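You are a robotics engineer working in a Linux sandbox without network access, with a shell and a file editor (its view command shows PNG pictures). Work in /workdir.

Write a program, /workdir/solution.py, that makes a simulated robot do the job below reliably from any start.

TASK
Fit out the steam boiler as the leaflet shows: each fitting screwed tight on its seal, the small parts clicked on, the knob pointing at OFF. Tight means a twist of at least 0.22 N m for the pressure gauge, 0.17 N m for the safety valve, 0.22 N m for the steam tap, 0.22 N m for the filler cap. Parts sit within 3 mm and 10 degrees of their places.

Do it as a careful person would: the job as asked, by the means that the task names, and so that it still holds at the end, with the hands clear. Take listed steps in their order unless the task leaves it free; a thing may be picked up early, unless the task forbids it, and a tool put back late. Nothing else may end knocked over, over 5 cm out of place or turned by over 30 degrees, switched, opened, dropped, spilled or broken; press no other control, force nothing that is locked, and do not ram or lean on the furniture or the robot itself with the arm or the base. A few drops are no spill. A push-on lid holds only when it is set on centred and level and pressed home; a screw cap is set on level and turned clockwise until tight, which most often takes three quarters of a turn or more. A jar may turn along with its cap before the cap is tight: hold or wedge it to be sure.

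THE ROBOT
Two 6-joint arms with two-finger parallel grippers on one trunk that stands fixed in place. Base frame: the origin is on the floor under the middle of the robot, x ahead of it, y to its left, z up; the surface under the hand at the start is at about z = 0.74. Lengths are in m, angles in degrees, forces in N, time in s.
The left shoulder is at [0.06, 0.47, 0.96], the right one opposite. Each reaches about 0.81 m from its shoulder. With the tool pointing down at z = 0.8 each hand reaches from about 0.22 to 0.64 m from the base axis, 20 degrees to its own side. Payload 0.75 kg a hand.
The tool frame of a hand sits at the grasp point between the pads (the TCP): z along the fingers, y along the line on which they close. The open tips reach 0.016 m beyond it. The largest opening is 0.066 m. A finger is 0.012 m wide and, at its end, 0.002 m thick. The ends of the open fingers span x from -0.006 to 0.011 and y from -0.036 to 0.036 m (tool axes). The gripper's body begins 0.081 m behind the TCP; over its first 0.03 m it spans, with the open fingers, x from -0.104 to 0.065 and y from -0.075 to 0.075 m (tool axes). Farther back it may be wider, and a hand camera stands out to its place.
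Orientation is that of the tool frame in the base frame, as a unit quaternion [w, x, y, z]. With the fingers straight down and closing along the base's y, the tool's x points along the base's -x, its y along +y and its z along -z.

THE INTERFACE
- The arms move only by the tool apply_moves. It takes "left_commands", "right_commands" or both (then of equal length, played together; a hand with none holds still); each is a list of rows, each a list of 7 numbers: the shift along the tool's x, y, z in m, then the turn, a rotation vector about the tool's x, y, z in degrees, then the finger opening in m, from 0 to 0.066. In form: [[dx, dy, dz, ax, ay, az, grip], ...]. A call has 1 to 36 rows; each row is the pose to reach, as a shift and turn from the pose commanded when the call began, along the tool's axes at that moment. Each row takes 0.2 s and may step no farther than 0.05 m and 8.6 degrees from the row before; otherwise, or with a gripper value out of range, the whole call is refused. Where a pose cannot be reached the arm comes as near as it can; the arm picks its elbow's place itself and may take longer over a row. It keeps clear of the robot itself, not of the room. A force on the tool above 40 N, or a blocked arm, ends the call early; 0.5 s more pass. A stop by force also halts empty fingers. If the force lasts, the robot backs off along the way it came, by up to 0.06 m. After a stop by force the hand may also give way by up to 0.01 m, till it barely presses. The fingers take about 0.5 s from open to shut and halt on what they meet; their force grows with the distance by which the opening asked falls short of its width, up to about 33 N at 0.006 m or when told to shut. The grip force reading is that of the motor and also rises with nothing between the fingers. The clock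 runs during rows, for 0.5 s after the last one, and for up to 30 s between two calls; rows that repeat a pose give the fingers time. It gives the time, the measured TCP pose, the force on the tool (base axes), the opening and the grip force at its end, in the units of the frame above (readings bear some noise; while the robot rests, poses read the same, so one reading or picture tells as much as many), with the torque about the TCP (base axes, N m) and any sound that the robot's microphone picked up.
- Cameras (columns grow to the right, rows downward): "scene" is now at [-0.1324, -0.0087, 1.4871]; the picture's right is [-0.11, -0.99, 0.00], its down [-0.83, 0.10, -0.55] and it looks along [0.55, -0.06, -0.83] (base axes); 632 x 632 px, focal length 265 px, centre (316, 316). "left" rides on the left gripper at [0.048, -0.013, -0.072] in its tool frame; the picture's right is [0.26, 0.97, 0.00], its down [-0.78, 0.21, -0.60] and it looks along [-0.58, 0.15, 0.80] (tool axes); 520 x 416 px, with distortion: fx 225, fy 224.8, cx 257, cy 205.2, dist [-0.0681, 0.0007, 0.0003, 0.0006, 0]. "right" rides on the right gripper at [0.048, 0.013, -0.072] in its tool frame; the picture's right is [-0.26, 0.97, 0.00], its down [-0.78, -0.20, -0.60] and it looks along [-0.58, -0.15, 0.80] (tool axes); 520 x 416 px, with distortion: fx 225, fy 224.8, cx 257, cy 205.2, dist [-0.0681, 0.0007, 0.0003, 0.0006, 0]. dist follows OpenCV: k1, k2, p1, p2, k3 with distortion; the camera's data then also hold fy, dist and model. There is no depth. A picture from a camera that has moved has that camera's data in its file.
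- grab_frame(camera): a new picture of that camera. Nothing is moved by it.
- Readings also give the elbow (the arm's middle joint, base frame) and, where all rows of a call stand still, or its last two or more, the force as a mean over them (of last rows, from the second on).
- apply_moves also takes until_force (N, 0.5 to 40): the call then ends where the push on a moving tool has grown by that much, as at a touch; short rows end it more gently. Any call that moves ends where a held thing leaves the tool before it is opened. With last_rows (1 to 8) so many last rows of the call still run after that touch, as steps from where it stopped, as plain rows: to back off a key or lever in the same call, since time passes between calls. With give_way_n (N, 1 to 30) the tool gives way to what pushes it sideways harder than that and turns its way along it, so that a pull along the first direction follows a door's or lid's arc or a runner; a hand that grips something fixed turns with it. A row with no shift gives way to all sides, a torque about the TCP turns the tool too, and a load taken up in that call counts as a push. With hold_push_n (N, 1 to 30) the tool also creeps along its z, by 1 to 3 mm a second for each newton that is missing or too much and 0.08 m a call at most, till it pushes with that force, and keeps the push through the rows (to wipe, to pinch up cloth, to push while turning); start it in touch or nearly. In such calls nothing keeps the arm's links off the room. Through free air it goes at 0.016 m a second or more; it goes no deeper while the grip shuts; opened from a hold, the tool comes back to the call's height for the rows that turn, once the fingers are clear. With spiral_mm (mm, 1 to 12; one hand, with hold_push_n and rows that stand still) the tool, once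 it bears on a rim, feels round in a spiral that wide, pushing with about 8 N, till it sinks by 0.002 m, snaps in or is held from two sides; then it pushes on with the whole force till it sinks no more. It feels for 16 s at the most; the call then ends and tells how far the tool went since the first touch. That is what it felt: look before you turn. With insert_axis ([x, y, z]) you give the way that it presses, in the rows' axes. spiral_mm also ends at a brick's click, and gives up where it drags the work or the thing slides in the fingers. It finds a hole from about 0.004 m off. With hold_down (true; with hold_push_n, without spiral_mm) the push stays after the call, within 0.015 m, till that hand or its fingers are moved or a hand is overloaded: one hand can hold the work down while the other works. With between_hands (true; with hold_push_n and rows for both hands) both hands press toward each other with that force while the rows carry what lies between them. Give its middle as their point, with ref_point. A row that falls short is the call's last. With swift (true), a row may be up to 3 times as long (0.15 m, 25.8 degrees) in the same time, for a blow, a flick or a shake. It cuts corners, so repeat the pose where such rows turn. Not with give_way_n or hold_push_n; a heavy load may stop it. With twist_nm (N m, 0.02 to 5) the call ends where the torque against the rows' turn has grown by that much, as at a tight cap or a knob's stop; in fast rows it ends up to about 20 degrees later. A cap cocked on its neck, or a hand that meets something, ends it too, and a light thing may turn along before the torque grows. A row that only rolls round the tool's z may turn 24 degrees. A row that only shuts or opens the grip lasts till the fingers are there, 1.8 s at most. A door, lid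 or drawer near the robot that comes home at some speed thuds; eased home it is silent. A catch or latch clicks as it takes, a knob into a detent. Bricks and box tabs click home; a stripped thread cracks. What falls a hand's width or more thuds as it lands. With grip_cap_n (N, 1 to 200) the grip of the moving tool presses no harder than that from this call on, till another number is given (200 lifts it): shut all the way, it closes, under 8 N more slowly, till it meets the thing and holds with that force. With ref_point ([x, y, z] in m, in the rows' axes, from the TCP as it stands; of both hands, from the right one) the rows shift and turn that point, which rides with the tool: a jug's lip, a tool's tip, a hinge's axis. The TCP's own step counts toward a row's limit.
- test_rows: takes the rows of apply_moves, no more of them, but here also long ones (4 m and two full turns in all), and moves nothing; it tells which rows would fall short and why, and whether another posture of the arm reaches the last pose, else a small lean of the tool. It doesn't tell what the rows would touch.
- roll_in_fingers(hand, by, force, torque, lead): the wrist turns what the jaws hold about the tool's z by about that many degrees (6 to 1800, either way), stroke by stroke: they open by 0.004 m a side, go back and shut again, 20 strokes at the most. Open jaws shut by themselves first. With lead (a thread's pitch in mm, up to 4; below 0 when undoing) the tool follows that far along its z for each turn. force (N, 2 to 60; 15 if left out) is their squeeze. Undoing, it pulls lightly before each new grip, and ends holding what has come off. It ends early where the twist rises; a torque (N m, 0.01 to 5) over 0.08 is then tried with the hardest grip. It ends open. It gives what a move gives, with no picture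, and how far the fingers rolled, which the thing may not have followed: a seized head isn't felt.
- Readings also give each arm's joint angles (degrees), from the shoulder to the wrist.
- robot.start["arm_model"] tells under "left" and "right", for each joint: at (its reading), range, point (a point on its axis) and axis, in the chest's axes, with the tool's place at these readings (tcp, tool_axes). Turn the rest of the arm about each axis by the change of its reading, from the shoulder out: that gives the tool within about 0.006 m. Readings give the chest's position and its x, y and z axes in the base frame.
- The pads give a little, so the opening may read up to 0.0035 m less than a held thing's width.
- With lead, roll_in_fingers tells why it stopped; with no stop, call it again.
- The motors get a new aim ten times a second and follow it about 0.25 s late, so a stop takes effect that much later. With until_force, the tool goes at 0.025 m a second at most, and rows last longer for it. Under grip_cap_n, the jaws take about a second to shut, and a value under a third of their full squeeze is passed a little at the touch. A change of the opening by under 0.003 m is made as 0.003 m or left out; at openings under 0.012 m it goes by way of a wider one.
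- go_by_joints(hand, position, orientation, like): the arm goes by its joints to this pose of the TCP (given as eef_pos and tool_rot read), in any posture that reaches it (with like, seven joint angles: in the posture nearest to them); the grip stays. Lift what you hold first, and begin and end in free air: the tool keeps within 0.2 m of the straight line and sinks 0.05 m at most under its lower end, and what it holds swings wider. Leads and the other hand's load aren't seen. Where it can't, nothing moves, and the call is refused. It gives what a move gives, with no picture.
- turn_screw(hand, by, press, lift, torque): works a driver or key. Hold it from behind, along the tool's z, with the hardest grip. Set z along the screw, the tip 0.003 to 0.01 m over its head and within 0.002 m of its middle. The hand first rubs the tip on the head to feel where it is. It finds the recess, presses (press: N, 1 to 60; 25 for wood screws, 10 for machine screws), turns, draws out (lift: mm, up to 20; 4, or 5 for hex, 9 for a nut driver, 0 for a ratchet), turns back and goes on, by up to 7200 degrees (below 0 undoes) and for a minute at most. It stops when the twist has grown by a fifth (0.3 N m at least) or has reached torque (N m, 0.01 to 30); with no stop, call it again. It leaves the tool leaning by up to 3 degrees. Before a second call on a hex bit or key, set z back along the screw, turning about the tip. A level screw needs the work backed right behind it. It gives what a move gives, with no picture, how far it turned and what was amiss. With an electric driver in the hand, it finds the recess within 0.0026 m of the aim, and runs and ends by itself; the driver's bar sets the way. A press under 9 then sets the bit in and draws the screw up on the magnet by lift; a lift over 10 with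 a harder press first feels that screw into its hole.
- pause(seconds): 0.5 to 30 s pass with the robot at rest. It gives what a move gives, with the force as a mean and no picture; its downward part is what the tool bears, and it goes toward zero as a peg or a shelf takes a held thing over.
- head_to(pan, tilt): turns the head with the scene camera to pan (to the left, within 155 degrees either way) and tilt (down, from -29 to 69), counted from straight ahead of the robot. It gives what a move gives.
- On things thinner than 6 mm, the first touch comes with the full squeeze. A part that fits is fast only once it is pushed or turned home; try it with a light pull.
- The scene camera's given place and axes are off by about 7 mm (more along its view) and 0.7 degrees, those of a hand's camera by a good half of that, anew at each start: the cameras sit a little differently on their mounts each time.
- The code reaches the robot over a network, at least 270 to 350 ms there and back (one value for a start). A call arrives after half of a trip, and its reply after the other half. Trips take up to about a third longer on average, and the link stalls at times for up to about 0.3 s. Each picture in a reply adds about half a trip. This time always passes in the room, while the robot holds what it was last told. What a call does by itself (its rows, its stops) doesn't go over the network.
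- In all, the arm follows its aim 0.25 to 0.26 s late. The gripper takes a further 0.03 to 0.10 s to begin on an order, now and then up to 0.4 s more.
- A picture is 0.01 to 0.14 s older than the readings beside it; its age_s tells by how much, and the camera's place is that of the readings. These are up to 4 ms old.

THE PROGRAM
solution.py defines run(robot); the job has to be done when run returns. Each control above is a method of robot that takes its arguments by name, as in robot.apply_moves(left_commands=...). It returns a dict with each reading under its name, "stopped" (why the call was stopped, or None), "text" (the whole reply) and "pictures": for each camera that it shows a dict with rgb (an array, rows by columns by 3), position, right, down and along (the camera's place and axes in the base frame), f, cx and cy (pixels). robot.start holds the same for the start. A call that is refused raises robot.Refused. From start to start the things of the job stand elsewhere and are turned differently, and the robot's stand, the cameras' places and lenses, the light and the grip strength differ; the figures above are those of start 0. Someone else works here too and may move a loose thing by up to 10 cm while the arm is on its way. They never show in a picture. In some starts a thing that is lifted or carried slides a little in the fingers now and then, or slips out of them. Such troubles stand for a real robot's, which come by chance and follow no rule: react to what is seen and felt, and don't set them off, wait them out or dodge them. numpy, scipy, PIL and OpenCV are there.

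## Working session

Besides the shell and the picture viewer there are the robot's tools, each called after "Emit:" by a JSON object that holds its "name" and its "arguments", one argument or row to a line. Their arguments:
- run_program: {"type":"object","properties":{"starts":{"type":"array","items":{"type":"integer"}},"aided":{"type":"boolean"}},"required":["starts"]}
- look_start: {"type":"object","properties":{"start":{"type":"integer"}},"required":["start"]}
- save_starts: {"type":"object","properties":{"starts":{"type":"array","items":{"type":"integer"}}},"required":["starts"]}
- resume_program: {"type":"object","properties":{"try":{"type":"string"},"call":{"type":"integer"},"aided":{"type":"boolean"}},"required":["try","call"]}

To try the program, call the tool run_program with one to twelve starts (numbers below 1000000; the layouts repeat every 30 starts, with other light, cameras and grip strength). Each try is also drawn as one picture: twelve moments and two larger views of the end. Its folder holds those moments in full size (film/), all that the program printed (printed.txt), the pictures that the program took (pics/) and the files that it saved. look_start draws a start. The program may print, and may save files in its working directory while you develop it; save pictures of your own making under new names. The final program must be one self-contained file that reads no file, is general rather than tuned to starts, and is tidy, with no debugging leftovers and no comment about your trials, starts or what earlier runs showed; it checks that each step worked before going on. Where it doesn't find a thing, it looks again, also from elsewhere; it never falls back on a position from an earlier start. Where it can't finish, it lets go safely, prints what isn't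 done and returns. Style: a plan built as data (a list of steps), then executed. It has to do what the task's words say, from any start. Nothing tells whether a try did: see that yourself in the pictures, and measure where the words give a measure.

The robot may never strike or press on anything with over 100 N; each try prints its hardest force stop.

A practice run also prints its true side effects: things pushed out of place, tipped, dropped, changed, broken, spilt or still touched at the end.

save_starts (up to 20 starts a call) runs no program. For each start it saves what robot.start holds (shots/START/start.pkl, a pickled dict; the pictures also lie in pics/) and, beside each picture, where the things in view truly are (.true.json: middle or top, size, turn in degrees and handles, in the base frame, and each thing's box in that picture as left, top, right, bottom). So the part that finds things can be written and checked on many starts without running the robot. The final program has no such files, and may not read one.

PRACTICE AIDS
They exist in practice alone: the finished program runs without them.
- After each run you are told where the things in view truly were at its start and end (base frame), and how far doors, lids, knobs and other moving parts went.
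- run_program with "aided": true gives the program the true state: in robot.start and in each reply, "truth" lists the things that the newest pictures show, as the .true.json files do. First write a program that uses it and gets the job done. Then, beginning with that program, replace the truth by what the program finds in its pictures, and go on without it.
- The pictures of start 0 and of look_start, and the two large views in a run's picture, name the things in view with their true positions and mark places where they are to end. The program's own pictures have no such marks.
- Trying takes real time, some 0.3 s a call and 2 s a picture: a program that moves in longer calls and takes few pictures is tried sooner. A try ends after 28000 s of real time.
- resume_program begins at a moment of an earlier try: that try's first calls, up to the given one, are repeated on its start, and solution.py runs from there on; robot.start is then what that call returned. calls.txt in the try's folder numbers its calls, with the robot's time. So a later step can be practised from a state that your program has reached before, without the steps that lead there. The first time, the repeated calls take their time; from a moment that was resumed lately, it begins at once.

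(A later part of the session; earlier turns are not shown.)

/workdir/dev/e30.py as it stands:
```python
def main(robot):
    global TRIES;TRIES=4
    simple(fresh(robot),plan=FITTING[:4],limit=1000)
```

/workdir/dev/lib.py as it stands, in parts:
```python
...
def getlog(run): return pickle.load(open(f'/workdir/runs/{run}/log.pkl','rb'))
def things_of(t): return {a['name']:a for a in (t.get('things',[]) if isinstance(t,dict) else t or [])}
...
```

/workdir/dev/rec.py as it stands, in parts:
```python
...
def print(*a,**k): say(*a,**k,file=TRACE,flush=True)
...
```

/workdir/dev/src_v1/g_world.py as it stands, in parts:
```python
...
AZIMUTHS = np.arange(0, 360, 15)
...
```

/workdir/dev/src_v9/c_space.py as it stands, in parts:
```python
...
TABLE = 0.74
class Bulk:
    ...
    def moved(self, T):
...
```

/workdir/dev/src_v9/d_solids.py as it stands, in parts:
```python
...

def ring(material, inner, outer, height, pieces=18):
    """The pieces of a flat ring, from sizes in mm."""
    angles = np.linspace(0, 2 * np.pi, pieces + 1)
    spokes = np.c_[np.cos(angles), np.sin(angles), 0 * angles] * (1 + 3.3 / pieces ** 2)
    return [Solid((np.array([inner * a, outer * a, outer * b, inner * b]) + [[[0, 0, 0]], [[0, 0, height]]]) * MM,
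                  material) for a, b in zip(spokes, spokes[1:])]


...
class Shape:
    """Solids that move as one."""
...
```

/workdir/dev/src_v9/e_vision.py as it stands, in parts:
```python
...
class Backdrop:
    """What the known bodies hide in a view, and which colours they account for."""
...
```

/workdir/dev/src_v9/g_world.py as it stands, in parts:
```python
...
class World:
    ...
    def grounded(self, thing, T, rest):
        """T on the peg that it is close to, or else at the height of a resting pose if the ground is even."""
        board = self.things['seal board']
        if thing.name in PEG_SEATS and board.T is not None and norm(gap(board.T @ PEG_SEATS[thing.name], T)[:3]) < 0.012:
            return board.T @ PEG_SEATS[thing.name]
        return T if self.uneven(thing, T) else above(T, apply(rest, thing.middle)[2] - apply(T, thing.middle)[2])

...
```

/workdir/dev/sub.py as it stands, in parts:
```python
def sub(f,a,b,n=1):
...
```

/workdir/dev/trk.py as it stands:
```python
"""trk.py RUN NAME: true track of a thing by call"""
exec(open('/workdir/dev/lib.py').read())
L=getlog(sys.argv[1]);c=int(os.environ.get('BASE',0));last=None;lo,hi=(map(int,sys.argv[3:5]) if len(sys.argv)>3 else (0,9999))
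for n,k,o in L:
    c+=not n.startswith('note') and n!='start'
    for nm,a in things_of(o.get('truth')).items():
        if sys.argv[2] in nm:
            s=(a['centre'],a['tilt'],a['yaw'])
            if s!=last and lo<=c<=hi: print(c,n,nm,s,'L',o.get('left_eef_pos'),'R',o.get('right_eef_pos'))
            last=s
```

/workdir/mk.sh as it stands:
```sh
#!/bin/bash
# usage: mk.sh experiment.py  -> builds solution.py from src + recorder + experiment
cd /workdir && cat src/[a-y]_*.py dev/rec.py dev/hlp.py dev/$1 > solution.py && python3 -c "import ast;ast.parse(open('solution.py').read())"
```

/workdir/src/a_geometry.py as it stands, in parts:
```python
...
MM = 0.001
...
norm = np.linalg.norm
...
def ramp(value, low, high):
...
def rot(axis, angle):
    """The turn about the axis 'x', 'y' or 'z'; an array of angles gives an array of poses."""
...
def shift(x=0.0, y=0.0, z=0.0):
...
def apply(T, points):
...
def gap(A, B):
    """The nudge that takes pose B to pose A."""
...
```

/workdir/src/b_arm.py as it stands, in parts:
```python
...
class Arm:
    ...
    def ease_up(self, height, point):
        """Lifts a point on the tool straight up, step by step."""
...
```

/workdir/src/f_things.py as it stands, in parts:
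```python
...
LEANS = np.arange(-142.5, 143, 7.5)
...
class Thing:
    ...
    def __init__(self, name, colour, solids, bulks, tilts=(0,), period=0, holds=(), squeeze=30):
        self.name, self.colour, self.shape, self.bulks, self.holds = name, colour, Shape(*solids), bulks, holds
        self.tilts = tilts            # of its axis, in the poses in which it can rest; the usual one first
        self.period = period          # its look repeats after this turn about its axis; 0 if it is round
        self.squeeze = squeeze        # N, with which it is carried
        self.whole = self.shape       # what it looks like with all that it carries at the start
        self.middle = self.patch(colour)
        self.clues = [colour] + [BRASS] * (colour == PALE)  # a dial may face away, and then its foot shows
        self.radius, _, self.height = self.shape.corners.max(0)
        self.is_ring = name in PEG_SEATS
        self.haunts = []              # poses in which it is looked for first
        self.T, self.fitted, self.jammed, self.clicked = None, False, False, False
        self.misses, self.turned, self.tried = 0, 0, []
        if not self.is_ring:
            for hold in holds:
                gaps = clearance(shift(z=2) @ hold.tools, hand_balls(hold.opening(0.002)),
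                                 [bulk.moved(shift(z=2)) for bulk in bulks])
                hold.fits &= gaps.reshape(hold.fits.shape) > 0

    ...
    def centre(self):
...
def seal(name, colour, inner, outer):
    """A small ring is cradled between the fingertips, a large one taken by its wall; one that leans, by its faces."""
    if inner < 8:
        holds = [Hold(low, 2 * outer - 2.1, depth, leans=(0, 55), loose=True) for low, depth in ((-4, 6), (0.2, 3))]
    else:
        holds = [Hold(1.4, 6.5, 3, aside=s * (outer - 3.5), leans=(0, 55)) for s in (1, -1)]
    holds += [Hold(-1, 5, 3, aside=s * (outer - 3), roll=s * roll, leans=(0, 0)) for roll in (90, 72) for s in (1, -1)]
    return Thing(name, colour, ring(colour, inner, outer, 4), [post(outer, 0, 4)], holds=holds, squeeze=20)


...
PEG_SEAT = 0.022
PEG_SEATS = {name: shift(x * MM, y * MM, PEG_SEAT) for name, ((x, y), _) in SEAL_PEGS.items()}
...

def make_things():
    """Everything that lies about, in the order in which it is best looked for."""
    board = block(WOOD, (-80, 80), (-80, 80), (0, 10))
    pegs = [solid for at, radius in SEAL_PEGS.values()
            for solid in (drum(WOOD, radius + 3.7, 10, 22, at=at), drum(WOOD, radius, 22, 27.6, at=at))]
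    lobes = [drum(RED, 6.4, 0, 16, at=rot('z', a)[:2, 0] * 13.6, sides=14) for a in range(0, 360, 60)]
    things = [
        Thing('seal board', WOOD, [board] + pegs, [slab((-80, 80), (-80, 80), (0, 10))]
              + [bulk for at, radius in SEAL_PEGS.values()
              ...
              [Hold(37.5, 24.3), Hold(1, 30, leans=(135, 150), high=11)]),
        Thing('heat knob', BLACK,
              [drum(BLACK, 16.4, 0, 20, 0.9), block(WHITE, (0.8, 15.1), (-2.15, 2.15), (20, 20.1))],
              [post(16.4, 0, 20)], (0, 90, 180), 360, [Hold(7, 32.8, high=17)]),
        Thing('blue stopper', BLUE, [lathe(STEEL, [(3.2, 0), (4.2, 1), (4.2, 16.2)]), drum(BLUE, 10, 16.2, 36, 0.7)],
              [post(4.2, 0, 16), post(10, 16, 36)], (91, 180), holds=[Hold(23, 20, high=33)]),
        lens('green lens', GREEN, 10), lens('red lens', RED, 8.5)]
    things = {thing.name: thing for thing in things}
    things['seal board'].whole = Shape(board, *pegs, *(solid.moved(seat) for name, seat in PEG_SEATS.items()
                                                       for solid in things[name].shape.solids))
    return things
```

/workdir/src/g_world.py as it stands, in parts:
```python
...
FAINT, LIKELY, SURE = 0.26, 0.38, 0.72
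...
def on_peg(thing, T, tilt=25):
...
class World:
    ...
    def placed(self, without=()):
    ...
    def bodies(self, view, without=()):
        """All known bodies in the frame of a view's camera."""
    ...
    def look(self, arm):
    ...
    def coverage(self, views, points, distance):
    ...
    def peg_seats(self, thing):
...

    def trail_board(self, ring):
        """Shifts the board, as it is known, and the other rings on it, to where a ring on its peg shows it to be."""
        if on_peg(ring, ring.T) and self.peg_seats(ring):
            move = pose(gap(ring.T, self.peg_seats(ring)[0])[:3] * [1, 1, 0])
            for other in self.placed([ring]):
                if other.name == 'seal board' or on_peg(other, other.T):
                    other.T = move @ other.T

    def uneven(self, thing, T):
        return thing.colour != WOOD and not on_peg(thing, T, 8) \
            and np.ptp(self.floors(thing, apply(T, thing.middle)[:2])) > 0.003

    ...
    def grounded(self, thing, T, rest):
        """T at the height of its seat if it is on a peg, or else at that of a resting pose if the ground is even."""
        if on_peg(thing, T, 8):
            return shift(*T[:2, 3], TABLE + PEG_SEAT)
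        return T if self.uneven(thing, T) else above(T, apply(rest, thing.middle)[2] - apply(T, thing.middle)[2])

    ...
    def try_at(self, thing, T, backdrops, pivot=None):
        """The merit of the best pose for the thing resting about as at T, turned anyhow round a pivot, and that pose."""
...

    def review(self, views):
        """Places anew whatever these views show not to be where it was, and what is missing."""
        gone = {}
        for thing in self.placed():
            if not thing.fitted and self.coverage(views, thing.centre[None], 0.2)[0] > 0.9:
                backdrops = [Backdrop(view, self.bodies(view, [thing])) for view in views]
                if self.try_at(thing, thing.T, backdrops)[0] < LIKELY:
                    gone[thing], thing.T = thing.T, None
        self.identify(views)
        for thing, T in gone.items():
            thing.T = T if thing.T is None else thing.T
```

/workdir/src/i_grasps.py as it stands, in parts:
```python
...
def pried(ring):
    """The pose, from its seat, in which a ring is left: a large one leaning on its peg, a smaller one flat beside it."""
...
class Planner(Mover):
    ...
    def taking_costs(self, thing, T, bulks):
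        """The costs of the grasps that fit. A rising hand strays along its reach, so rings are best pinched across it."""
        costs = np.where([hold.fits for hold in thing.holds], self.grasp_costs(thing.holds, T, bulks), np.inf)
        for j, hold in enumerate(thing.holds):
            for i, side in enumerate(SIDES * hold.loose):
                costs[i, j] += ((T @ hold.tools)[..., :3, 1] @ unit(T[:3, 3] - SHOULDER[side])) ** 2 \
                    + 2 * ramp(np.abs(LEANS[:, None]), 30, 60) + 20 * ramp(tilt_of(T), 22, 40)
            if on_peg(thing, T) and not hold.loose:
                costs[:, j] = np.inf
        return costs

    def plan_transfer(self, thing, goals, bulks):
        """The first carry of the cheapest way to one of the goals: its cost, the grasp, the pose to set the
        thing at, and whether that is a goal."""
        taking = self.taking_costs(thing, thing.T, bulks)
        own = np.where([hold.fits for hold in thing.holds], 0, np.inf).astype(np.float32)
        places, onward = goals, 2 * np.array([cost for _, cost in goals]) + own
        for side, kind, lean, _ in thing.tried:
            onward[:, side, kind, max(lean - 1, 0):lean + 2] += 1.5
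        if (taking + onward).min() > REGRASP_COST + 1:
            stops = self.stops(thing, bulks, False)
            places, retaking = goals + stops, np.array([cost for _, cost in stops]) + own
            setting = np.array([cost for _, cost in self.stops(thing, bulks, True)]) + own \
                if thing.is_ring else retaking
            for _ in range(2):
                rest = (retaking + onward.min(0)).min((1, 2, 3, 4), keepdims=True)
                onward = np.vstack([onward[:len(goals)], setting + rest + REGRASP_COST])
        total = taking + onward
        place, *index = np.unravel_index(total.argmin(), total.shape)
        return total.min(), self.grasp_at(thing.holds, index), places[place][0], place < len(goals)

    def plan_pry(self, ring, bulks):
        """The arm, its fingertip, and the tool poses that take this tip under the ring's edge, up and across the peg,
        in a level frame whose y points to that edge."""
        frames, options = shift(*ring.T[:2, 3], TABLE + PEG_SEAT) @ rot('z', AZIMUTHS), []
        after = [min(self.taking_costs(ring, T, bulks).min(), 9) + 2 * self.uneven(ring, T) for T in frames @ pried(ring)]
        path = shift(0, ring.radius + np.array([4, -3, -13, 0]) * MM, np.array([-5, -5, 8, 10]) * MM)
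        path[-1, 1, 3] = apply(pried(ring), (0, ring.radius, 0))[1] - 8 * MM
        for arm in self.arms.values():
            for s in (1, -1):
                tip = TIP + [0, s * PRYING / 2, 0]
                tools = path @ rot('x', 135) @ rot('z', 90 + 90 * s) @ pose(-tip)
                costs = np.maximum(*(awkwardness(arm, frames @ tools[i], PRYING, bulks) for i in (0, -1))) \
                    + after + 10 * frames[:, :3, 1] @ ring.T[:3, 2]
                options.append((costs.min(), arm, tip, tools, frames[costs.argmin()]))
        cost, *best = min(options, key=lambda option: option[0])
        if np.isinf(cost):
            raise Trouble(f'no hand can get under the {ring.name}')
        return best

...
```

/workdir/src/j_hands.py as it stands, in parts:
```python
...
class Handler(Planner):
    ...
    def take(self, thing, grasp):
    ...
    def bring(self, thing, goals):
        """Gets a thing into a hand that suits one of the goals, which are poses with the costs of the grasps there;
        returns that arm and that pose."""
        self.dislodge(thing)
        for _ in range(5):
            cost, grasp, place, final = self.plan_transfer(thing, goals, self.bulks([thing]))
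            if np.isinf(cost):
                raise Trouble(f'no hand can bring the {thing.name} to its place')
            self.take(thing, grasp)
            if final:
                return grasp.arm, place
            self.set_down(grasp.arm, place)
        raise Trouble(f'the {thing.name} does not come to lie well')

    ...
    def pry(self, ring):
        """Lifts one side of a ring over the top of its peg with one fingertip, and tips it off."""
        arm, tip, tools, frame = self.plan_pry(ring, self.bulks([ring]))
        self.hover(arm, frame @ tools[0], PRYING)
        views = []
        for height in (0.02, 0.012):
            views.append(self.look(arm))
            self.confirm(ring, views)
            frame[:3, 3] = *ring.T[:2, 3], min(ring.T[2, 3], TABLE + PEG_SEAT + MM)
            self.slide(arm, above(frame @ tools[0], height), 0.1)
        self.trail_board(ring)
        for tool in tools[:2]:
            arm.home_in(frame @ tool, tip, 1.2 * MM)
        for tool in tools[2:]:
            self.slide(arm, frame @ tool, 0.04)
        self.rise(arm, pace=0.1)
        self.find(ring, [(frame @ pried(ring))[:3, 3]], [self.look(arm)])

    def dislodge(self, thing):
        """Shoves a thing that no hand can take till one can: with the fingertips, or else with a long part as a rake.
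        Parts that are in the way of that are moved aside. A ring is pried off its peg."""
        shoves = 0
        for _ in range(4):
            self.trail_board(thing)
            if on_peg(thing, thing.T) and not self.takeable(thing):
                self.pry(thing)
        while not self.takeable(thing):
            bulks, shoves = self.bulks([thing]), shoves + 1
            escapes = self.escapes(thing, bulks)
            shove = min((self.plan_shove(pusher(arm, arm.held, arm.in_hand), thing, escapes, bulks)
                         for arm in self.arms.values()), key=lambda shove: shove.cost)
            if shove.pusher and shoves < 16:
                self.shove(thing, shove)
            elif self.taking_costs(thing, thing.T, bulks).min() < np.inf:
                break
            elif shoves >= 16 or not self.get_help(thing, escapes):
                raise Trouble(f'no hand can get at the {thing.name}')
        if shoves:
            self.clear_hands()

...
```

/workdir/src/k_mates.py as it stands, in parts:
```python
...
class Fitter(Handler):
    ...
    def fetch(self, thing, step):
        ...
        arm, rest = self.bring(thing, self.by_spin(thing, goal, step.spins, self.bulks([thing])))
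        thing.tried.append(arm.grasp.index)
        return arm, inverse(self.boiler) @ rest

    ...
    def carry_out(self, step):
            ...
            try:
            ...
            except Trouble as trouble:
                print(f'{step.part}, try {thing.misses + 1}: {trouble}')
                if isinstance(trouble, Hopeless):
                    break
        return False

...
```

View /tmp/m.png

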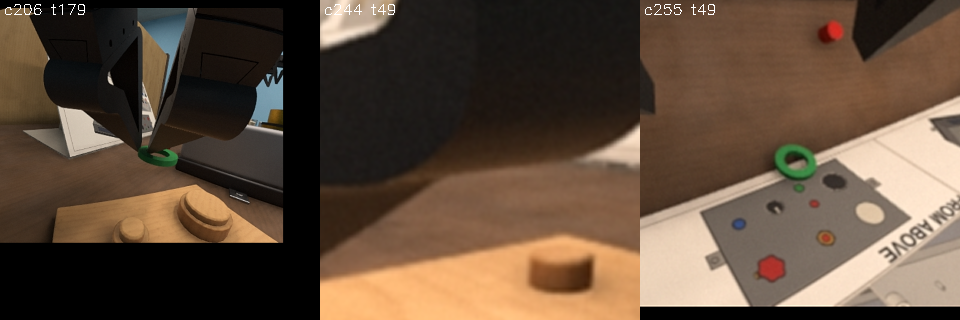

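```bash
cd /workdir/dev; python3 cs.py 080_start60 198-209 | cut -c1-200; python3 trk.py 080_start60 'green seal' 196 212; grep -h "left the tool" ../runs/0[67]*/trace.txt ../runs/08*/trace.txt | wc -l; grep -l "left the tool" ../runs/0[67]*/trace.txt ../runs/08*/trace.txt
```

```text
198 ap l 2 p [541. 304. 773.] q [ -5.  40. 104. -81.  39. 123.] F [-7.  1.  6.] w20.0/20.1 g0 
199 ap l 2 p [540. 305. 771.] q [ -5.  40. 104. -80.  39. 123.] F [-13.   1.   7.] w20.0/20.1 g0 
200 ap l 2 p [542. 304. 772.] q [ -5.  40. 103. -80.  39. 123.] F [-3.  1.  5.] w5.9/0.0 g20 
201 ap l 2 p [541. 305. 773.] q [ -5.  40. 103. -80.  39. 124.] F [ 5.  1. -9.] w5.9/0.0 g19 
202 ap l 2 p [542. 305. 776.] q [ -5.  39. 103. -79.  39. 123.] F [ 4. -1. -9.] w5.9/0.0 g19 
203 ap l 2 p [541. 304. 777.] q [ -5.  39. 103. -79.  39. 123.] F [-2. -0. -8.] w5.9/0.0 g19 
204 ap l 2 p [542. 304. 782.] q [ -5.  39. 103. -78.  39. 123.] F [ 1. -0. -8.] w5.9/0.0 g20 
205 ap l 9 p [543. 303. 824.] q [ -5.  33. 104. -73.  41. 115.] F [16. -2. -9.] w5.9/0.0 g19 
206 pic left
207 ap l 17 p [556.  91. 915.] q [-33.  38.  69. -22.  44.  34.] F [ 8. -5.  3.] w0.0/0.0 g0 in row 11 (left hand): the held thing left the tool; the comma
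208 ap l 1 p [556.  91. 915.] q [-33.  38.  69. -22.  44.  34.] F [10. -6.  3.] w0.0/0.0 g0 
209 ap l 2 p [556.  90. 916.] q [-33.  37.  69. -22.  44.  34.] F [12. -7.  2.] w20.0/20.1 g0 
200 apply_moves green seal ([0.527, 0.286, 0.754], 178, 117.0) L [0.5417, 0.3042, 0.7721] R [0.3013, -0.4158, 1.0613]
201 apply_moves green seal ([0.527, 0.287, 0.755], 179, 116.0) L [0.5407, 0.3047, 0.7732] R [0.3013, -0.4158, 1.0613]
202 apply_moves green seal ([0.527, 0.287, 0.757], 179, 116.0) L [0.5416, 0.3047, 0.7756] R [0.3013, -0.4158, 1.0613]
203 apply_moves green seal ([0.526, 0.287, 0.759], 179, 116.0) L [0.5409, 0.3038, 0.7774] R [0.3013, -0.4158, 1.0613]
204 apply_moves green seal ([0.528, 0.287, 0.764], 179, 116.0) L [0.542, 0.304, 0.7822] R [0.3016, -0.4156, 1.0613]
205 apply_moves green seal ([0.529, 0.286, 0.805], 179, 116.0) L [0.543, 0.3033, 0.8239] R [0.3016, -0.4156, 1.0613]
206 grab_frame green seal ([0.529, 0.287, 0.805], 179, 116.0) L None R None
207 apply_moves green seal ([0.695, -0.018, 0.752], 49, -144.0) L [0.5559, 0.0911, 0.9153] R [0.3021, -0.4155, 1.0613]
11
../runs/069_start36/trace.txt
../runs/071_start60/trace.txt
../runs/078_start37/trace.txt
../runs/078_start60/trace.txt
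../runs/078_start62/trace.txt
../runs/078_start69/trace.txt
../runs/078_start71/trace.txt
../runs/080_start60/trace.txt
```

```bash
cd /workdir/dev && cat > ed3.py <<'EOF'
from sub import sub
s=open('../src/g_world.py').read()
a=s.index('    def trail_board(');b=s.index('    def uneven(')
s=s[:a]+s[b:]
open('../src/g_world.py','w').write(s)
sub('g','''            return shift(*T[:2, 3], TABLE + PEG_SEAT)
''','''            return next((seat for seat in self.peg_seats(thing) if norm(gap(seat, T)[:3]) < 0.01), T)
''')
sub('g','"""T at the height of its seat if it is on a peg, or else at that of a resting pose if the ground is even."""','"""T on the peg that it is close to, or else at the height of a resting pose if the ground is even."""')
sub('g','''    def review(self, views):
        """Places anew whatever these views show not to be where it was, and what is missing."""
        gone = {}
''','''    def follow_board(self, views):
        """Follows the seal board, which shifts at a touch, and the rings that still sit on its pegs."""
        board, riders = self.things['seal board'], [thing for thing in self.placed() if on_peg(thing, thing.T, 8)]
        if board.T is None or self.coverage(views, board.centre[None], 0.2)[0] < 0.5:
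            return
        riders = [ring for ring in riders if norm(gap(ring.T, self.peg_seats(ring)[0])[:3]) < 0.015]
        for ring in riders:
            ring.T = None
        board.whole = laden(board, riders)
        merit, T = self.try_at(board, board.T, [Backdrop(view, self.bodies(view, [board])) for view in views])
        if merit > LIKELY and abs(gap(T, board.T)[5]) < 40:
            board.T = T
        for ring in riders:
            ring.T = self.peg_seats(ring)[0]

    def review(self, views):
        """Places anew whatever these views show not to be where it was, and what is missing."""
        self.follow_board(views)
        gone = {}
''')
sub('f','''    things['seal board'].whole = Shape(board, *pegs, *(solid.moved(seat) for name, seat in PEG_SEATS.items()
                                                       for solid in things[name].shape.solids))
''','''    things['seal board'].whole = laden(things['seal board'], [things[name] for name in PEG_SEATS])
''')
sub('f','''def make_things():''','''def laden(board, rings):
    return Shape(*board.shape.solids, *(solid.moved(PEG_SEATS[ring.name]) for ring in rings for solid in ring.shape.solids))


def make_things():''')
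sub('f',"ring(colour, inner, outer, 4)","washer(colour, inner, outer, 4)")
sub('d',"def ring(","def washer(")
sub('j',"        self.trail_board(ring)\n","")
sub('j',"            self.trail_board(thing)\n","")
sub('j','''        for tool in tools[2:]:
''','''        arm.ease_up(6 * MM, tip)
        for tool in tools[2:]:
''')
sub('j',"[(frame @ pried(ring))[:3, 3]], [self.look(arm)])","[(frame @ pried(ring))[:3, 3]])")
sub('j',"min(ring.T[2, 3], TABLE + PEG_SEAT + MM)","np.clip(ring.T[2, 3] - TABLE - PEG_SEAT, -MM, MM) + TABLE + PEG_SEAT")
sub('i',"np.array([4, -3, -13, 0]) * MM, np.array([-5, -5, 8, 10]) * MM)","np.array([4, -3.5, -10, 0]) * MM, np.array([-4.5, -4.5, 10, 11]) * MM)")
sub('i','''            if on_peg(thing, T) and not hold.loose:
                costs[:, j] = np.inf
''','''            if hold.aside:
                heights = apply(T @ rot('z', AZIMUTHS), (0, hold.aside * MM, 0))[:, 2]
                costs[:, j] += np.inf if on_peg(thing, T) else 2.5 * ramp(heights.max() - heights, 0, 6 * MM)
''')
sub('i','''so rings are best pinched across it."""''','''so rings are best pinched across it;
        a tilted one is best taken at its top."""''')
# grasps after which something went wrong are avoided
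sub('i','''        places, onward = goals, 2 * np.array([cost for _, cost in goals]) + own
        for side, kind, lean, _ in thing.tried:
            onward[:, side, kind, max(lean - 1, 0):lean + 2] += 1.5
''','''        for side, kind, lean, _ in thing.failed:
            own = own + 1.2 * (np.arange(2) == side)[:, None, None, None] \\
                * (np.arange(len(thing.holds)) == kind)[:, None, None] * (np.abs(LEANS - LEANS[lean]) < 8)[:, None]
        places, onward = goals, 2 * np.array([cost for _, cost in goals]) + own
''')
sub('i','''        own = np.where([hold.fits for hold in thing.holds], 0, np.inf).astype(np.float32)
        for side, kind, lean, _ in thing.failed:
            own = own + 1.2 * (np.arange(2) == side)[:, None, None, None] \\
                * (np.arange(len(thing.holds)) == kind)[:, None, None] * (np.abs(LEANS - LEANS[lean]) < 8)[:, None]
''','''        own = np.where([[hold.fits for hold in thing.holds]] * 2, 0, np.inf).astype(np.float32)
        for side, kind, lean, _ in thing.failed:
            own[side, kind, max(lean - 1, 0):lean + 2] += 1.2
''')
sub('f',"        self.misses, self.turned, self.tried = 0, 0, []\n","        self.misses, self.turned = 0, 0\n        self.trying, self.failed = [], []  # the grasp in use, and those with which something went wrong\n")
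sub('k',"        thing.tried.append(arm.grasp.index)\n","")
sub('j',"            self.take(thing, grasp)\n","            thing.trying = [grasp.index]\n            self.take(thing, grasp)\n")
sub('k',"                print(f'{step.part}, try {thing.misses + 1}: {trouble}')\n","                print(f'{step.part}, try {thing.misses + 1}: {trouble}')\n                thing.trying, thing.failed = [], thing.failed + thing.trying\n")
EOF
python3 ed3.py && cd .. && grep -n "tried" src/*.py; ./mk.sh e30.py
```

```text
(no output)
```

Emit:
{"name": "run_program", "arguments": {
  "starts": [60,61,62,64,69,79],
  "aided": true
}}

```text
start 60: the program ran to its end; ended at 773 s after 446 calls; force stops 0; side effects: none; picture: runs/081_start60/film.png
truly, at the start (base frame, m): blue seal middle [0.454, 0.379, 0.764], turned -118.0 degrees; red seal middle [0.421, 0.317, 0.764], turned -118.0 degrees; green seal middle [0.52, 0.344, 0.764], turned -118.0 degrees; black seal middle [0.488, 0.282, 0.764], turned -118.0 degrees; strainer middle [0.291, 0.23, 0.759], turned 105.0 degrees; pressure gauge middle [0.568, -0.437, 0.762], turned 49.0 degrees; safety valve middle [0.642, -0.298, 0.753], turned 118.0 degrees; steam tap middle [0.306, -0.402, 0.751], turned 27.0 degrees; filler cap middle [0.57, -0.311, 0.773], turned 96.0 degrees; red handwheel middle [0.374, -0.261, 0.748], turned -95.0 degrees; green lamp lens middle [0.317, -0.007, 0.748], turned -40.0 degrees; heat knob middle [0.69, -0.182, 0.75], turned -176.0 degrees; blue outlet stopper middle [0.388, -0.466, 0.75], turned -123.0 degrees; stopper stand middle [0.305, -0.205, 0.75], turned -90.0 degrees; seal board middle [0.473, 0.329, 0.754], turned -118.0 degrees; fitting board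 middle [0.5, -0.305, 0.75], turned -90.0 degrees
truly, at the end (base frame, m): 
END t773 cpu 75 c446

start 61: the program ran to its end; ended at 730 s after 424 calls; force stops 0; side effects: none; picture: runs/081_start61/film.png
truly, at the start (base frame, m): black seal middle [0.584, 0.378, 0.764], turned -89.0 degrees; strainer middle [0.413, 0.493, 0.759], turned 38.0 degrees; pressure gauge middle [0.33, -0.059, 0.762], turned 100.0 degrees; safety valve middle [0.553, -0.322, 0.762], turned -156.0 degrees; filler cap middle [0.459, -0.173, 0.763], turned 165.0 degrees; red handwheel middle [0.369, 0.024, 0.748], turned -173.0 degrees; red lamp lens middle [0.399, 0.274, 0.748], turned -76.0 degrees; green lamp lens middle [0.341, 0.134, 0.748], turned -123.0 degrees; heat knob middle [0.592, -0.402, 0.75], turned -164.0 degrees; blue outlet stopper middle [0.361, -0.346, 0.75], turned -136.0 degrees; stopper stand middle [0.355, -0.155, 0.75], turned -90.0 degrees
truly, at the end (base frame, m): 
END t729 cpu 76 c424 green seal FAILED; blue seal +1

start 62: the program ran to its end; ended at 982 s after 564 calls; force stops 0; side effects: none; picture: runs/081_start62/film.png
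truly, at the start (base frame, m): red seal middle [0.566, 0.25, 0.764], turned -68.0 degrees; black seal middle [0.636, 0.278, 0.764], turned -68.0 degrees; strainer middle [0.333, 0.272, 0.759], turned -127.0 degrees; pressure gauge middle [0.337, -0.143, 0.762], turned 113.0 degrees; safety valve middle [0.58, -0.449, 0.763], turned -31.0 degrees; steam tap middle [0.666, -0.078, 0.751], turned -86.0 degrees; filler cap middle [0.606, -0.383, 0.773], turned -116.0 degrees; red handwheel middle [0.528, -0.553, 0.748], turned -112.0 degrees; red lamp lens middle [0.327, 0.062, 0.748], turned -59.0 degrees; green lamp lens middle [0.562, 0.145, 0.748], turned 55.0 degrees; heat knob middle [0.336, -0.434, 0.75], turned 135.0 degrees; blue outlet stopper middle [0.421, -0.275, 0.75], turned 83.0 degrees; stopper stand middle [0.355, -0.255, 0.75], turned -90.0 degrees; fitting board middle [0.577, -0.393, 0.75], turned -90.0 degrees; seal board middle [0.59, 0.298, 0.754], turned -68.0 degrees
truly, at the end (base frame, m): blue seal middle [0.545, 0.054, 0.847], turned -151.0 degrees; red seal middle [0.545, -0.016, 0.842], turned 159.0 degrees; green seal middle [0.544, -0.145, 0.847], turned 125.0 degrees; black seal middle [0.454, 0.055, 0.847], turned -57.0 degrees; strainer middle [0.333, 0.272, 0.759], turned -127.0 degrees; pressure gauge middle [0.337, -0.143, 0.762], turned 113.0 degrees; safety valve middle [0.58, -0.449, 0.763], turned -31.0 degrees; steam tap middle [0.666, -0.078, 0.751], turned -86.0 degrees; filler cap middle [0.606, -0.383, 0.773], turned -116.0 degrees; red handwheel middle [0.528, -0.553, 0.748], turned -112.0 degrees; red lamp lens middle [0.327, 0.062, 0.748], turned -59.0 degrees; green lamp lens middle [0.562, 0.145, 0.748], turned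 55.0 degrees; heat knob middle [0.336, -0.434, 0.75], turned 135.0 degrees; blue outlet stopper middle [0.421, -0.275, 0.75], turned 83.0 degrees; stopper stand middle [0.355, -0.255, 0.75], turned -90.0 degrees; fitting board middle [0.577, -0.393, 0.75], turned -90.0 degrees
END t982 cpu 84 c564 red seal FAILED

start 64: the program ran to its end; ended at 876 s after 566 calls; force stops 0; side effects: none; picture: runs/081_start64/film.png
truly, at the start (base frame, m): blue seal middle [0.508, 0.372, 0.764], turned -58.0 degrees; red seal middle [0.545, 0.313, 0.764], turned -58.0 degrees; green seal middle [0.571, 0.413, 0.764], turned -58.0 degrees; black seal middle [0.609, 0.353, 0.764], turned -58.0 degrees; strainer middle [0.352, 0.346, 0.759], turned 160.0 degrees; safety valve middle [0.307, -0.347, 0.753], turned 113.0 degrees; steam tap middle [0.301, -0.278, 0.751], turned -166.0 degrees; filler cap middle [0.648, -0.114, 0.763], turned 159.0 degrees; red handwheel middle [0.414, -0.27, 0.748], turned 94.0 degrees; green lamp lens middle [0.324, 0.14, 0.748], turned -124.0 degrees; heat knob middle [0.337, -0.037, 0.75], turned -26.0 degrees; blue outlet stopper middle [0.516, -0.12, 0.75], turned -1.0 degrees; stopper stand middle [0.355, -0.155, 0.75], turned -90.0 degrees; seal board middle [0.56, 0.364, 0.754], turned -58.0 degrees
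truly, at the end (base frame, m): 
END t876 cpu 75 c566

start 69: the program ran to its end; ended at 51 s after 22 calls; force stops 1, the hardest at 40 N; side effects: none; picture: runs/081_start69/film.png
truly, at the start (base frame, m): red seal middle [0.525, 0.375, 0.764], turned -107.0 degrees; black seal middle [0.597, 0.353, 0.764], turned -107.0 degrees; strainer middle [0.372, 0.312, 0.759], turned 167.0 degrees; pressure gauge middle [0.661, -0.211, 0.762], turned -45.0 degrees; safety valve middle [0.371, -0.292, 0.753], turned 14.0 degrees; steam tap middle [0.643, -0.147, 0.751], turned -45.0 degrees; filler cap middle [0.45, -0.418, 0.763], turned -107.0 degrees; red handwheel middle [0.421, -0.223, 0.748], turned 87.0 degrees; red lamp lens middle [0.307, 0.256, 0.748], turned 25.0 degrees; green lamp lens middle [0.352, 0.105, 0.748], turned -60.0 degrees; heat knob middle [0.636, -0.382, 0.75], turned -34.0 degrees; blue outlet stopper middle [0.379, -0.095, 0.75], turned -140.0 degrees; stopper stand middle [0.355, -0.155, 0.75], turned -90.0 degrees; seal board middle [0.574, 0.397, 0.754], turned -107.0 degrees; fitting board middle [0.55, -0.255, 0.75], turned -90.0 degrees
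truly, at the end (base frame, m): blue seal middle [0.546, 0.442, 0.764], turned -107.0 degrees; red seal middle [0.525, 0.375, 0.764], turned -107.0 degrees; green seal middle [0.618, 0.42, 0.764], turned -107.0 degrees; black seal middle [0.597, 0.353, 0.764], turned -107.0 degrees; strainer middle [0.372, 0.312, 0.759], turned 167.0 degrees; pressure gauge middle [0.661, -0.211, 0.762], turned -45.0 degrees; safety valve middle [0.371, -0.292, 0.753], turned 14.0 degrees; steam tap middle [0.643, -0.147, 0.751], turned -45.0 degrees; filler cap middle [0.45, -0.418, 0.763], turned -107.0 degrees; red handwheel middle [0.421, -0.223, 0.748], turned 87.0 degrees; red lamp lens middle [0.307, 0.256, 0.748], turned 25.0 degrees; green lamp lens middle [0.352, 0.105, 0.748], turned -60.0 degrees; heat knob middle [0.636, -0.382, 0.75], turned -34.0 degrees; blue outlet stopper middle [0.379, -0.095, 0.75], turned -140.0 degrees; seal board middle [0.574, 0.397, 0.754], turned -107.0 degrees; stopper stand middle [0.355, -0.155, 0.75], turned -90.0 degrees
 t.T is None])
          ~~~~~~~~^^
  File "solution.py", line 1532, in survey
    self.sweep(arm, points, worth * (points[:, 2] < 0.8), views, 0.3, 7, bulks)
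    ~~~~~~~~~~^^^^^^^^^^^^^^^^^^^^^^^^^^^^^^^^^^^^^^^^^^^^^^^^^^^^^^^^^^^^^^^^^
  File "solution.py", line 1500, in sweep
    self.go(arm, q, bulks)
    ~~~~~~~^^^^^^^^^^^^^^^
  File "solution.py", line 1478, in go
    self.travel(arm, q, bulks)
    ~~~~~~~~~~~^^^^^^^^^^^^^^^
  File "solution.py", line 1490, in travel
    arm.insist(arm.follow(path[1:], pace=0.9 if margin > 0.02 and not arm.cradling else 0.5))
    ~~~~~~~~~~^^^^^^^^^^^^^^^^^^^^^^^^^^^^^^^^^^^^^^^^^^^^^^^^^^^^^^^^^^^^^^^^^^^^^^^^^^^^^^^
  File "solution.py", line 283, in insist
    raise Trouble(f'the {self.side} arm was stopped: {self.stop or "out of reach"}')
<run_path>.Trouble: the left arm was stopped: stopped in row 3 (left hand): the force on the tool passed its limit at 40 N (the readings are from after the stop); the commanded pose is now the measured one

start 79: the program ran to its end; ended at 789 s after 447 calls; force stops 0; side effects: none; picture: runs/081_start79/film.png
truly, at the start (base frame, m): blue seal middle [0.46, 0.4, 0.764], turned -90.0 degrees; red seal middle [0.46, 0.33, 0.764], turned -90.0 degrees; green seal middle [0.535, 0.4, 0.764], turned -90.0 degrees; black seal middle [0.535, 0.33, 0.764], turned -90.0 degrees; strainer middle [0.348, 0.356, 0.759], turned -2.0 degrees; pressure gauge middle [0.291, 0.05, 0.762], turned -156.0 degrees; safety valve middle [0.629, -0.188, 0.753], turned -87.0 degrees; steam tap middle [0.411, -0.326, 0.754], turned -17.0 degrees; filler cap middle [0.4, -0.199, 0.768], turned -25.0 degrees; red handwheel middle [0.304, -0.227, 0.748], turned -54.0 degrees; red lamp lens middle [0.455, 0.521, 0.748], turned 139.0 degrees; heat knob middle [0.27, -0.366, 0.75], turned 110.0 degrees; blue outlet stopper middle [0.295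, 0.17, 0.75], turned -167.0 degrees; stopper stand middle [0.305, -0.155, 0.75], turned -90.0 degrees; seal board middle [0.5, 0.365, 0.754], turned -90.0 degrees; fitting board middle [0.506, -0.269, 0.75], turned -85.0 degrees
truly, at the end (base frame, m): blue seal middle [0.495, 0.156, 0.847], turned 107.0 degrees; red seal middle [0.495, 0.055, 0.847], turned 93.0 degrees; green seal middle [0.495, -0.044, 0.847], turned -126.0 degrees; black seal middle [0.403, 0.155, 0.847], turned -29.0 degrees; strainer middle [0.348, 0.356, 0.759], turned -2.0 degrees; pressure gauge middle [0.291, 0.05, 0.762], turned -156.0 degrees; safety valve middle [0.629, -0.188, 0.753], turned -87.0 degrees; steam tap middle [0.411, -0.326, 0.754], turned -17.0 degrees; filler cap middle [0.4, -0.199, 0.768], turned -25.0 degrees; red handwheel middle [0.304, -0.227, 0.748], turned -54.0 degrees; red lamp lens middle [0.455, 0.521, 0.748], turned 139.0 degrees; green lamp lens middle [0.583, 0.207, 0.748], turned -82.0 degrees; heat knob middle [0.27, -0.366, 0.75], turned 110.0 degrees; blue outlet stopper middle [0.295, 0.17, 0.75], turned -167.0 degrees; seal board middle [0.504, 0.37, 0.754], turned -88.0 degrees; fitting board middle [0.506, -0.269, 0.75], turned -85.0 degrees
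END t789 cpu 84 c447
```

```bash
cd /workdir/dev && python3 br.py 081; grep -h "^  pried" ../runs/081_start*/trace.txt | cut -c1-150; python3 cs.py 081_start69 18-22 | cut -c1-200; grep -A30 "== red" ../runs/081_start62/trace.txt | cut -c1-150
```

```text
#60
 black seal: c49 pry765/26 c77 l0@26 H S847/0 P0.1 S847/0
 green seal: c149 pry752/180 c174 l1@44 H S863/172 P0.8 S847/180
 red seal: c261 l0@30 H S764/0 P10.7 S764/0 P-0.7 S764/0
 blue seal: c364 l0@15 H S764/0 P-0.4 S764/0
#61
 black seal: c51 pry765/30 c76 l0@36 H S872/1 P1.0 S847/0
 green seal: c150 pry763/59 c176 l4@13 H <the arm cannot reach that far> <the arm cannot reach that far> <the arm cannot reach that far> <the arm cannot reach that far> |withdrawing: the arm cannot reach that far |withdrawing: the arm cannot reach that far |withdrawing: the arm cannot reach that far
 red seal: c207 l0@30 H S764/0 P0.9 S764/0
 blue seal: c272 l0@15 <is not where it was> c283 l0@15 H S764/0 P7.5 S764/0 P1.7 S764/0
#62
 black seal: c65 pry765/26 c94 l1@34 H S851/4 P0.7 S847/0
 green seal: c167 pry752/180 c193 l0@8 H set742/180 c220 r1@15 H S862/179 P0.6 S847/180
 red seal: c286 l0@45 H <sits badly in the hand> set742/0 c340 l1@38 U742/0 <has stayed where it was> c367 l1@45 H <sits badly in the hand> set861/37 P0.3 <is not seen on its site>
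 blue seal: c460 l0@30 H S864/2 P11.4 S858/20 P0.1 S847/0
#64
 black seal: c46 pry765/30 c74 l0@32 H S855/13 P0.5 S847/0
 green seal: c162 pry752/180 c192 l1@44 H S847/180 P1.1 S847/180
 red seal: c271 l0@30 H S764/0 P-0.3 S764/0
 blue seal: c366 l0@15 H S764/0 P11.2 S764/0 P3.4 S764/0 P1.8 S764/0
#69 |!! 22 stopped in row 3 (left hand): the force on t |Traceback (most recent call last): |  File "solution.py", line 2407, in run |    try: main(Rec(robot)) |         ~~~~^^^^^^^^^^^^ |  File "solution.py", line 2508, in main |    simple(fresh(robot),plan=FITTING[:4],limit=100 |           ~~~~~^^^^^^^ |  File "solution.py", line 2482, in fresh |    else: W.survey();save(W,'survey');print('missi |          ~~~~~~~~^^ |  File "solution.py", line 1532, in survey |    self.sweep(arm, points, worth * (points[:, 2]  |    ~~~~~~~~~~^^^^^^^^^^^^^^^^^^^^^^^^^^^^^^^^^^^^ |  File "solution.py", line 1500, in sweep |    self.go(arm, q, bulks) |    ~~~~~~~^^^^^^^^^^^^^^^ |  File "solution.py", line 1478, in go |    self.travel(arm, q, bulks) |    ~~~~~~~~~~~^^^^^^^^^^^^^^^ |  File "solution.py", line 1490, in travel |    arm.insist(arm.follow(path[1:], pace=0.9 if ma |    ~~~~~~~~~~^^^^^^^^^^^^^^^^^^^^^^^^^^^^^^^^^^^^ |  File "solution.py", line 283, in insist |    raise Trouble(f'the {self.side} arm was stoppe |<run_path>.Trouble: the left arm was stopped: stop
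#79
 black seal: c58 pry764/29 c84 l0@32 H S872/2 P0.9 S847/0
 green seal: c152 pry752/180 c181 l1@36 H S853/170 P0.2 S847/180
 red seal: c287 l0@22 H S863/2 P-0.0 S847/0
 blue seal: c362 l0@7 H S863/0 P0.5 S847/0
  pried c77 (array([491., 262., 765.]), 26) [0.494, 0.261, 0.765] y-122.0 t26 [0.477, 0.316, 0.754] y-116.0 t0
  pried c174 (array([552., 335., 750.]), 1) [0.554, 0.335, 0.752] y-64.0 t180 [0.476, 0.315, 0.754] y-112.0 t0
  pried c76 (array([609., 381., 765.]), 30) [0.597, 0.391, 0.765] y-80.0 t30 [0.553, 0.417, 0.754] y-85.0 t0
  pried c176 (array([604., 436., 762.]), 59) [0.59, 0.446, 0.763] y-102.0 t59 [0.554, 0.416, 0.754] y-86.0 t0
  pried c94 (array([644., 299., 763.]), 26) [0.647, 0.292, 0.765] y-60.0 t26 [0.596, 0.303, 0.754] y-65.0 t0
  pried c193 (array([617., 319., 752.]), 1) [0.62, 0.313, 0.752] y81.0 t180 [0.597, 0.299, 0.754] y-65.0 t0
  pried c74 (array([603., 334., 763.]), 30) [0.608, 0.333, 0.765] y-53.0 t30 [0.561, 0.356, 0.754] y-61.0 t0
  pried c192 (array([579., 438., 752.]), 2) [0.583, 0.436, 0.752] y48.0 t180 [0.562, 0.356, 0.754] y-61.0 t0
  pried c84 (array([556., 332., 763.]), 30) [0.549, 0.335, 0.764] y-78.0 t29 [0.504, 0.367, 0.754] y-88.0 t0
  pried c181 (array([572., 419., 752.]), 2) [0.566, 0.423, 0.752] y-31.0 t180 [0.505, 0.369, 0.754] y-88.0 t0
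18 ap l 14 p [721. 432. 890.] q [  2.  52.  46. -22.  56. -79.] F [-32.  -1.  -1.] w66.0/66.0 g0 
19 pic left
20 ap l 9 p [646. 533. 930.] q [  12.   53.   31.  -19.   92. -126.] F [-27.  -7.  -5.] w66.0/66.0 g0 
21 pic left
22 ap l 23 p [638. 532. 935.] q [  12.   50.   37.  -19.   90. -119.] F [-18.  -4.  -1.] w66.0/66.0 g0 in row 3 (left hand): the force on the tool passed its limit a
== red seal t532 c286
 take red seal c286 left hold 0 lean 45 [0.575, 0.251, 0.764] y-65.0 t0
  held c301 w25.6 g3 [0.91, 0.9, 0.91, 0.91] [ 0.6  0.  -0.7  0.2 -0.4 -0.2] [0.576, 0.249, 0.812] y-63.0 t2
   sight c314 [-1.   0.3  4.3 -0.4  0.6] [0.87, 0.84, 0.86, 0.86] [0.546, -0.047, 0.867] y-134.0 t2
  sink c321 n6 [ 1.2  0.   1.2 -1.   1.1] w24.0 F10 [0.548, -0.048, 0.863] y-129.0 t18 
red seal, try 1: the red seal sits badly in the hand
  set c333 [423. 324. 742.] t0 [0.425, 0.316, 0.742] y-173.0 t0
 take red seal c340 left hold 1 lean 38 [0.425, 0.316, 0.742] y-173.0 t0
   unseen c357 w25.0 [0.0, -0.04, -0.02, -0.02, 0.44, 0.12, 0.29, 0.29] [0.425, 0.316, 0.742] y-173.0 t0
red seal, try 2: the red seal has stayed where it was
 take red seal c367 left hold 1 lean 45 [0.425, 0.316, 0.742] y-173.0 t0
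  held c382 w24.3 g1 [0.95, 1.01, 1.06, 1.04] [ 0.1  0.1  1.7 -0.7 -0.   0.7] [0.429, 0.317, 0.791] y-179.0 t3
   sight c398 [-1.2  0.5  1.4  0.2 -0. ] [0.86, 0.96, 0.98, 0.99] [0.543, -0.043, 0.866] y-172.0 t1
  sink c404 n2 [-0.8  1.1 -3.2  0.1  0.3] w24.6 F16 [0.544, -0.043, 0.861] y-165.0 t36 
red seal, try 3: the red seal sits badly in the hand
  set c416 [423. 323. 742.] t0 [0.544, -0.043, 0.861] y-166.0 t37
  push c452 n14 left 0.3 click 0 r lean 30 [ 0.8 -1.8] [0.539, -0.036, 0.858] y-140.0 t87
red seal, try 4: the red seal is not seen on its site
FAILED red seal
== blue seal t821 c460
 take blue seal c460 left hold 0 lean 30 [0.546, 0.314, 0.764] y-65.0 t0
  held c478 w23.0 g6 [0.83, 1.01, 1.01, 1.01] [-0.   0.  -0.9 -0.6  1.7 -0.3] [0.545, 0.314, 0.811] y-64.0 t0
   sight c491 [ 0.6  0.2  4.7 -0.9 -0.5] [0.86, 1.01, 1.01, 1.01] [0.546, 0.055, 0.868] y-149.0 t2
  sink c496 n4 [ 0.4 -0.3  1.1 -1.  -0.3] w23.0 F7 [0.545, 0.055, 0.864] y-149.0 t2 
   sight c497 [ 0.7 -0.1 -0.2 -3.4 -1.7] [0.83, 0.99, 0.99, 0.99] [0.545, 0.055, 0.864] y-149.0 t2
  seat c500 [ 0.7 -0.1 21.5] tilt 1.2 head 31 [0.545, 0.055, 0.864] y-149.0 t2
  push c526 n15 left 11.4 click 0 l lean 31 [-0.5 -0.2] [0.545, 0.055, 0.858] y-149.0 t20
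  seat c529 [ 0.9 -0.3 17.4] tilt 21.3 head 31 [0.545, 0.055, 0.858] y-149.0 t20
  push c556 n15 left 0.1 click 0 r lean 45 [0.2 0.1] [0.545, 0.054, 0.847] y-151.0 t0
  seat c559 [ 0.1 -0.4  4.3] tilt 0.5 head 27 [0.545, 0.054, 0.847] y-151.0 t0
ck blue_seal 559
```

```bash
cd /workdir/dev && grep -A8 "== green" ../runs/081_start61/trace.txt | cut -c1-150; python3 cs.py 081_start61 190-200 | cut -c1-200; R=081 python3 pr.py 61:150 | tail -9;R=081 python3 pr.py 64:162 | tail -8; python3 - <<'EOF'
from lib import *
L=getlog('081_start60');c=0
for n,k,o in L:
    c+=not n.startswith('note') and n!='start'
    if n=='grab_frame' and c>225 and c<330: print(c,[a for a in things_of(o.get('truth')) if 'seal' in a],len(things_of(o.get('truth'))))
EOF
```

```text
== green seal t322 c150
 pry green seal c150 [0.586, 0.454, 0.764] y-85.0 t0 [0.554, 0.417, 0.754] y-85.0 t0
  pried c176 (array([604., 436., 762.]), 59) [0.59, 0.446, 0.763] y-102.0 t59 [0.554, 0.416, 0.754] y-86.0 t0
 take green seal c176 left hold 4 lean 13 [0.59, 0.446, 0.763] y-102.0 t59
  held c199 w3.7 g20 [0.81] [ -0.5  -0.2  -3.4 -16.    0.6  -0.3] [0.588, 0.451, 0.809] y-110.0 t75
green seal, try 1: the arm cannot reach that far
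green seal, try 2: the arm cannot reach that far
green seal, try 3: the arm cannot reach that far
green seal, try 4: the arm cannot reach that far
190 ap l 2 p [592. 455. 786.] q [  3.  49.  67. -15.  66. -12.] F [-0.  0.  7.] w11.8/12.0 g0 
191 ap l 2 p [592. 455. 786.] q [  3.  49.  67. -15.  66. -12.] F [ 0. -1.  8.] w11.8/12.0 g0 
192 ap l 2 p [592. 455. 786.] q [  3.  49.  67. -15.  66. -12.] F [0. 0. 9.] w11.8/12.0 g0 
193 ap l 2 p [590. 455. 780.] q [  4.  50.  67. -15.  66. -12.] F [-1. -1.  4.] w6.3/0.0 g29 
194 ap l 2 p [588. 455. 780.] q [  3.  49.  67. -15.  67. -12.] F [13.  0. -8.] w6.3/0.0 g29 
195 ap l 2 p [589. 456. 785.] q [  3.  49.  67. -15.  67. -11.] F [22.  2. -6.] w6.3/0.0 g29 
196 ap l 2 p [590. 456. 787.] q [  3.  49.  67. -15.  67. -11.] F [14.  0. -9.] w6.3/0.0 g29 
197 ap l 2 p [591. 456. 791.] q [  3.  48.  67. -15.  67. -12.] F [18.  1. -9.] w3.7/0.0 g13 
198 ap l 9 p [590. 456. 832.] q [  3.  45.  66. -14.  72. -13.] F [-3. -1. -8.] w3.7/0.0 g20 
199 pic left
200 ap l 21 p [336.  22. 815.] q [ -68.   33.  100.   58.   31. -172.] F [ 2. -5.  7.] w3.7/0.0 g19 
  c163 r-2.3 x1.8 z-3.1 roll47 ring [0. 0. 0.] 0 board [0. 0.]
  c164 r-2.8 x0.1 z-3.3 roll47 ring [0. 0. 0.] 0 board [0. 0.]
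  c165 r-2.9 x-0.1 z-4.3 roll47 ring [0. 0. 0.] 0 board [0. 0.]
  c166 r-3.1 x-0.9 z-0.9 roll48 ring [0. 0. 1.] 3 board [-1. -1.]
  c167 r-3.8 x-0.2 z2.9 roll48 ring [ 0. -1.  2.] 11 board [-1. -1.]
  c168 r-9.4 x-0.7 z9.8 roll45 ring [ 1. -9. -1.] 56 board [-1. -1.]
  c169 r-46.2 x0.9 z13.8 roll45 ring [-1. -9. -1.] 59 board [-1. -1.]
  c170 r-46.8 x1.6 z53.4 roll45 ring [-1. -9. -1.] 59 board [-1. -1.]
  c171 r-67.1 x7.4 z80.7 roll7 ring [-1. -9. -1.] 59 board [-1. -1.]
  c180 r-3.4 x0.3 z-4.5 roll48 ring [0. 0. 0.] 0 board [-1. -0.]
  c181 r-3.7 x0.7 z-1.7 roll48 ring [0. 0. 0.] 2 board [-1. -0.]
  c182 r-3.3 x-0.1 z0.1 roll48 ring [ 0. -1.  1.] 6 board [-1. -0.]
  c183 r-3.3 x0.3 z2.2 roll48 ring [ 0. -1.  2.] 10 board [-1. -0.]
  c184 r-10.0 x2.9 z9.3 roll45 ring [-2. -8. -1.] 54 board [-1. -0.]
  c185 r-46.3 x1.0 z10.8 roll45 ring [  1. -34. -12.] 180 board [-1. -0.]
  c186 r-47.6 x2.5 z49.0 roll45 ring [  1. -34. -12.] 180 board [-1. -0.]
  c187 r-33.2 x5.6 z92.6 roll2 ring [  1. -34. -12.] 180 board [-1. -0.]
229 ['blue seal', 'red seal', 'green seal', 'black seal'] 16
232 ['blue seal', 'red seal', 'green seal', 'black seal'] 16
236 ['blue seal', 'red seal', 'green seal', 'black seal'] 16
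242 ['blue seal', 'red seal', 'green seal', 'black seal'] 16
261 [] 0
265 [] 0
267 [] 0
282 [] 0
285 [] 0
291 [] 0
296 [] 0
303 [] 0
306 [] 0
308 [] 0
314 [] 0
```

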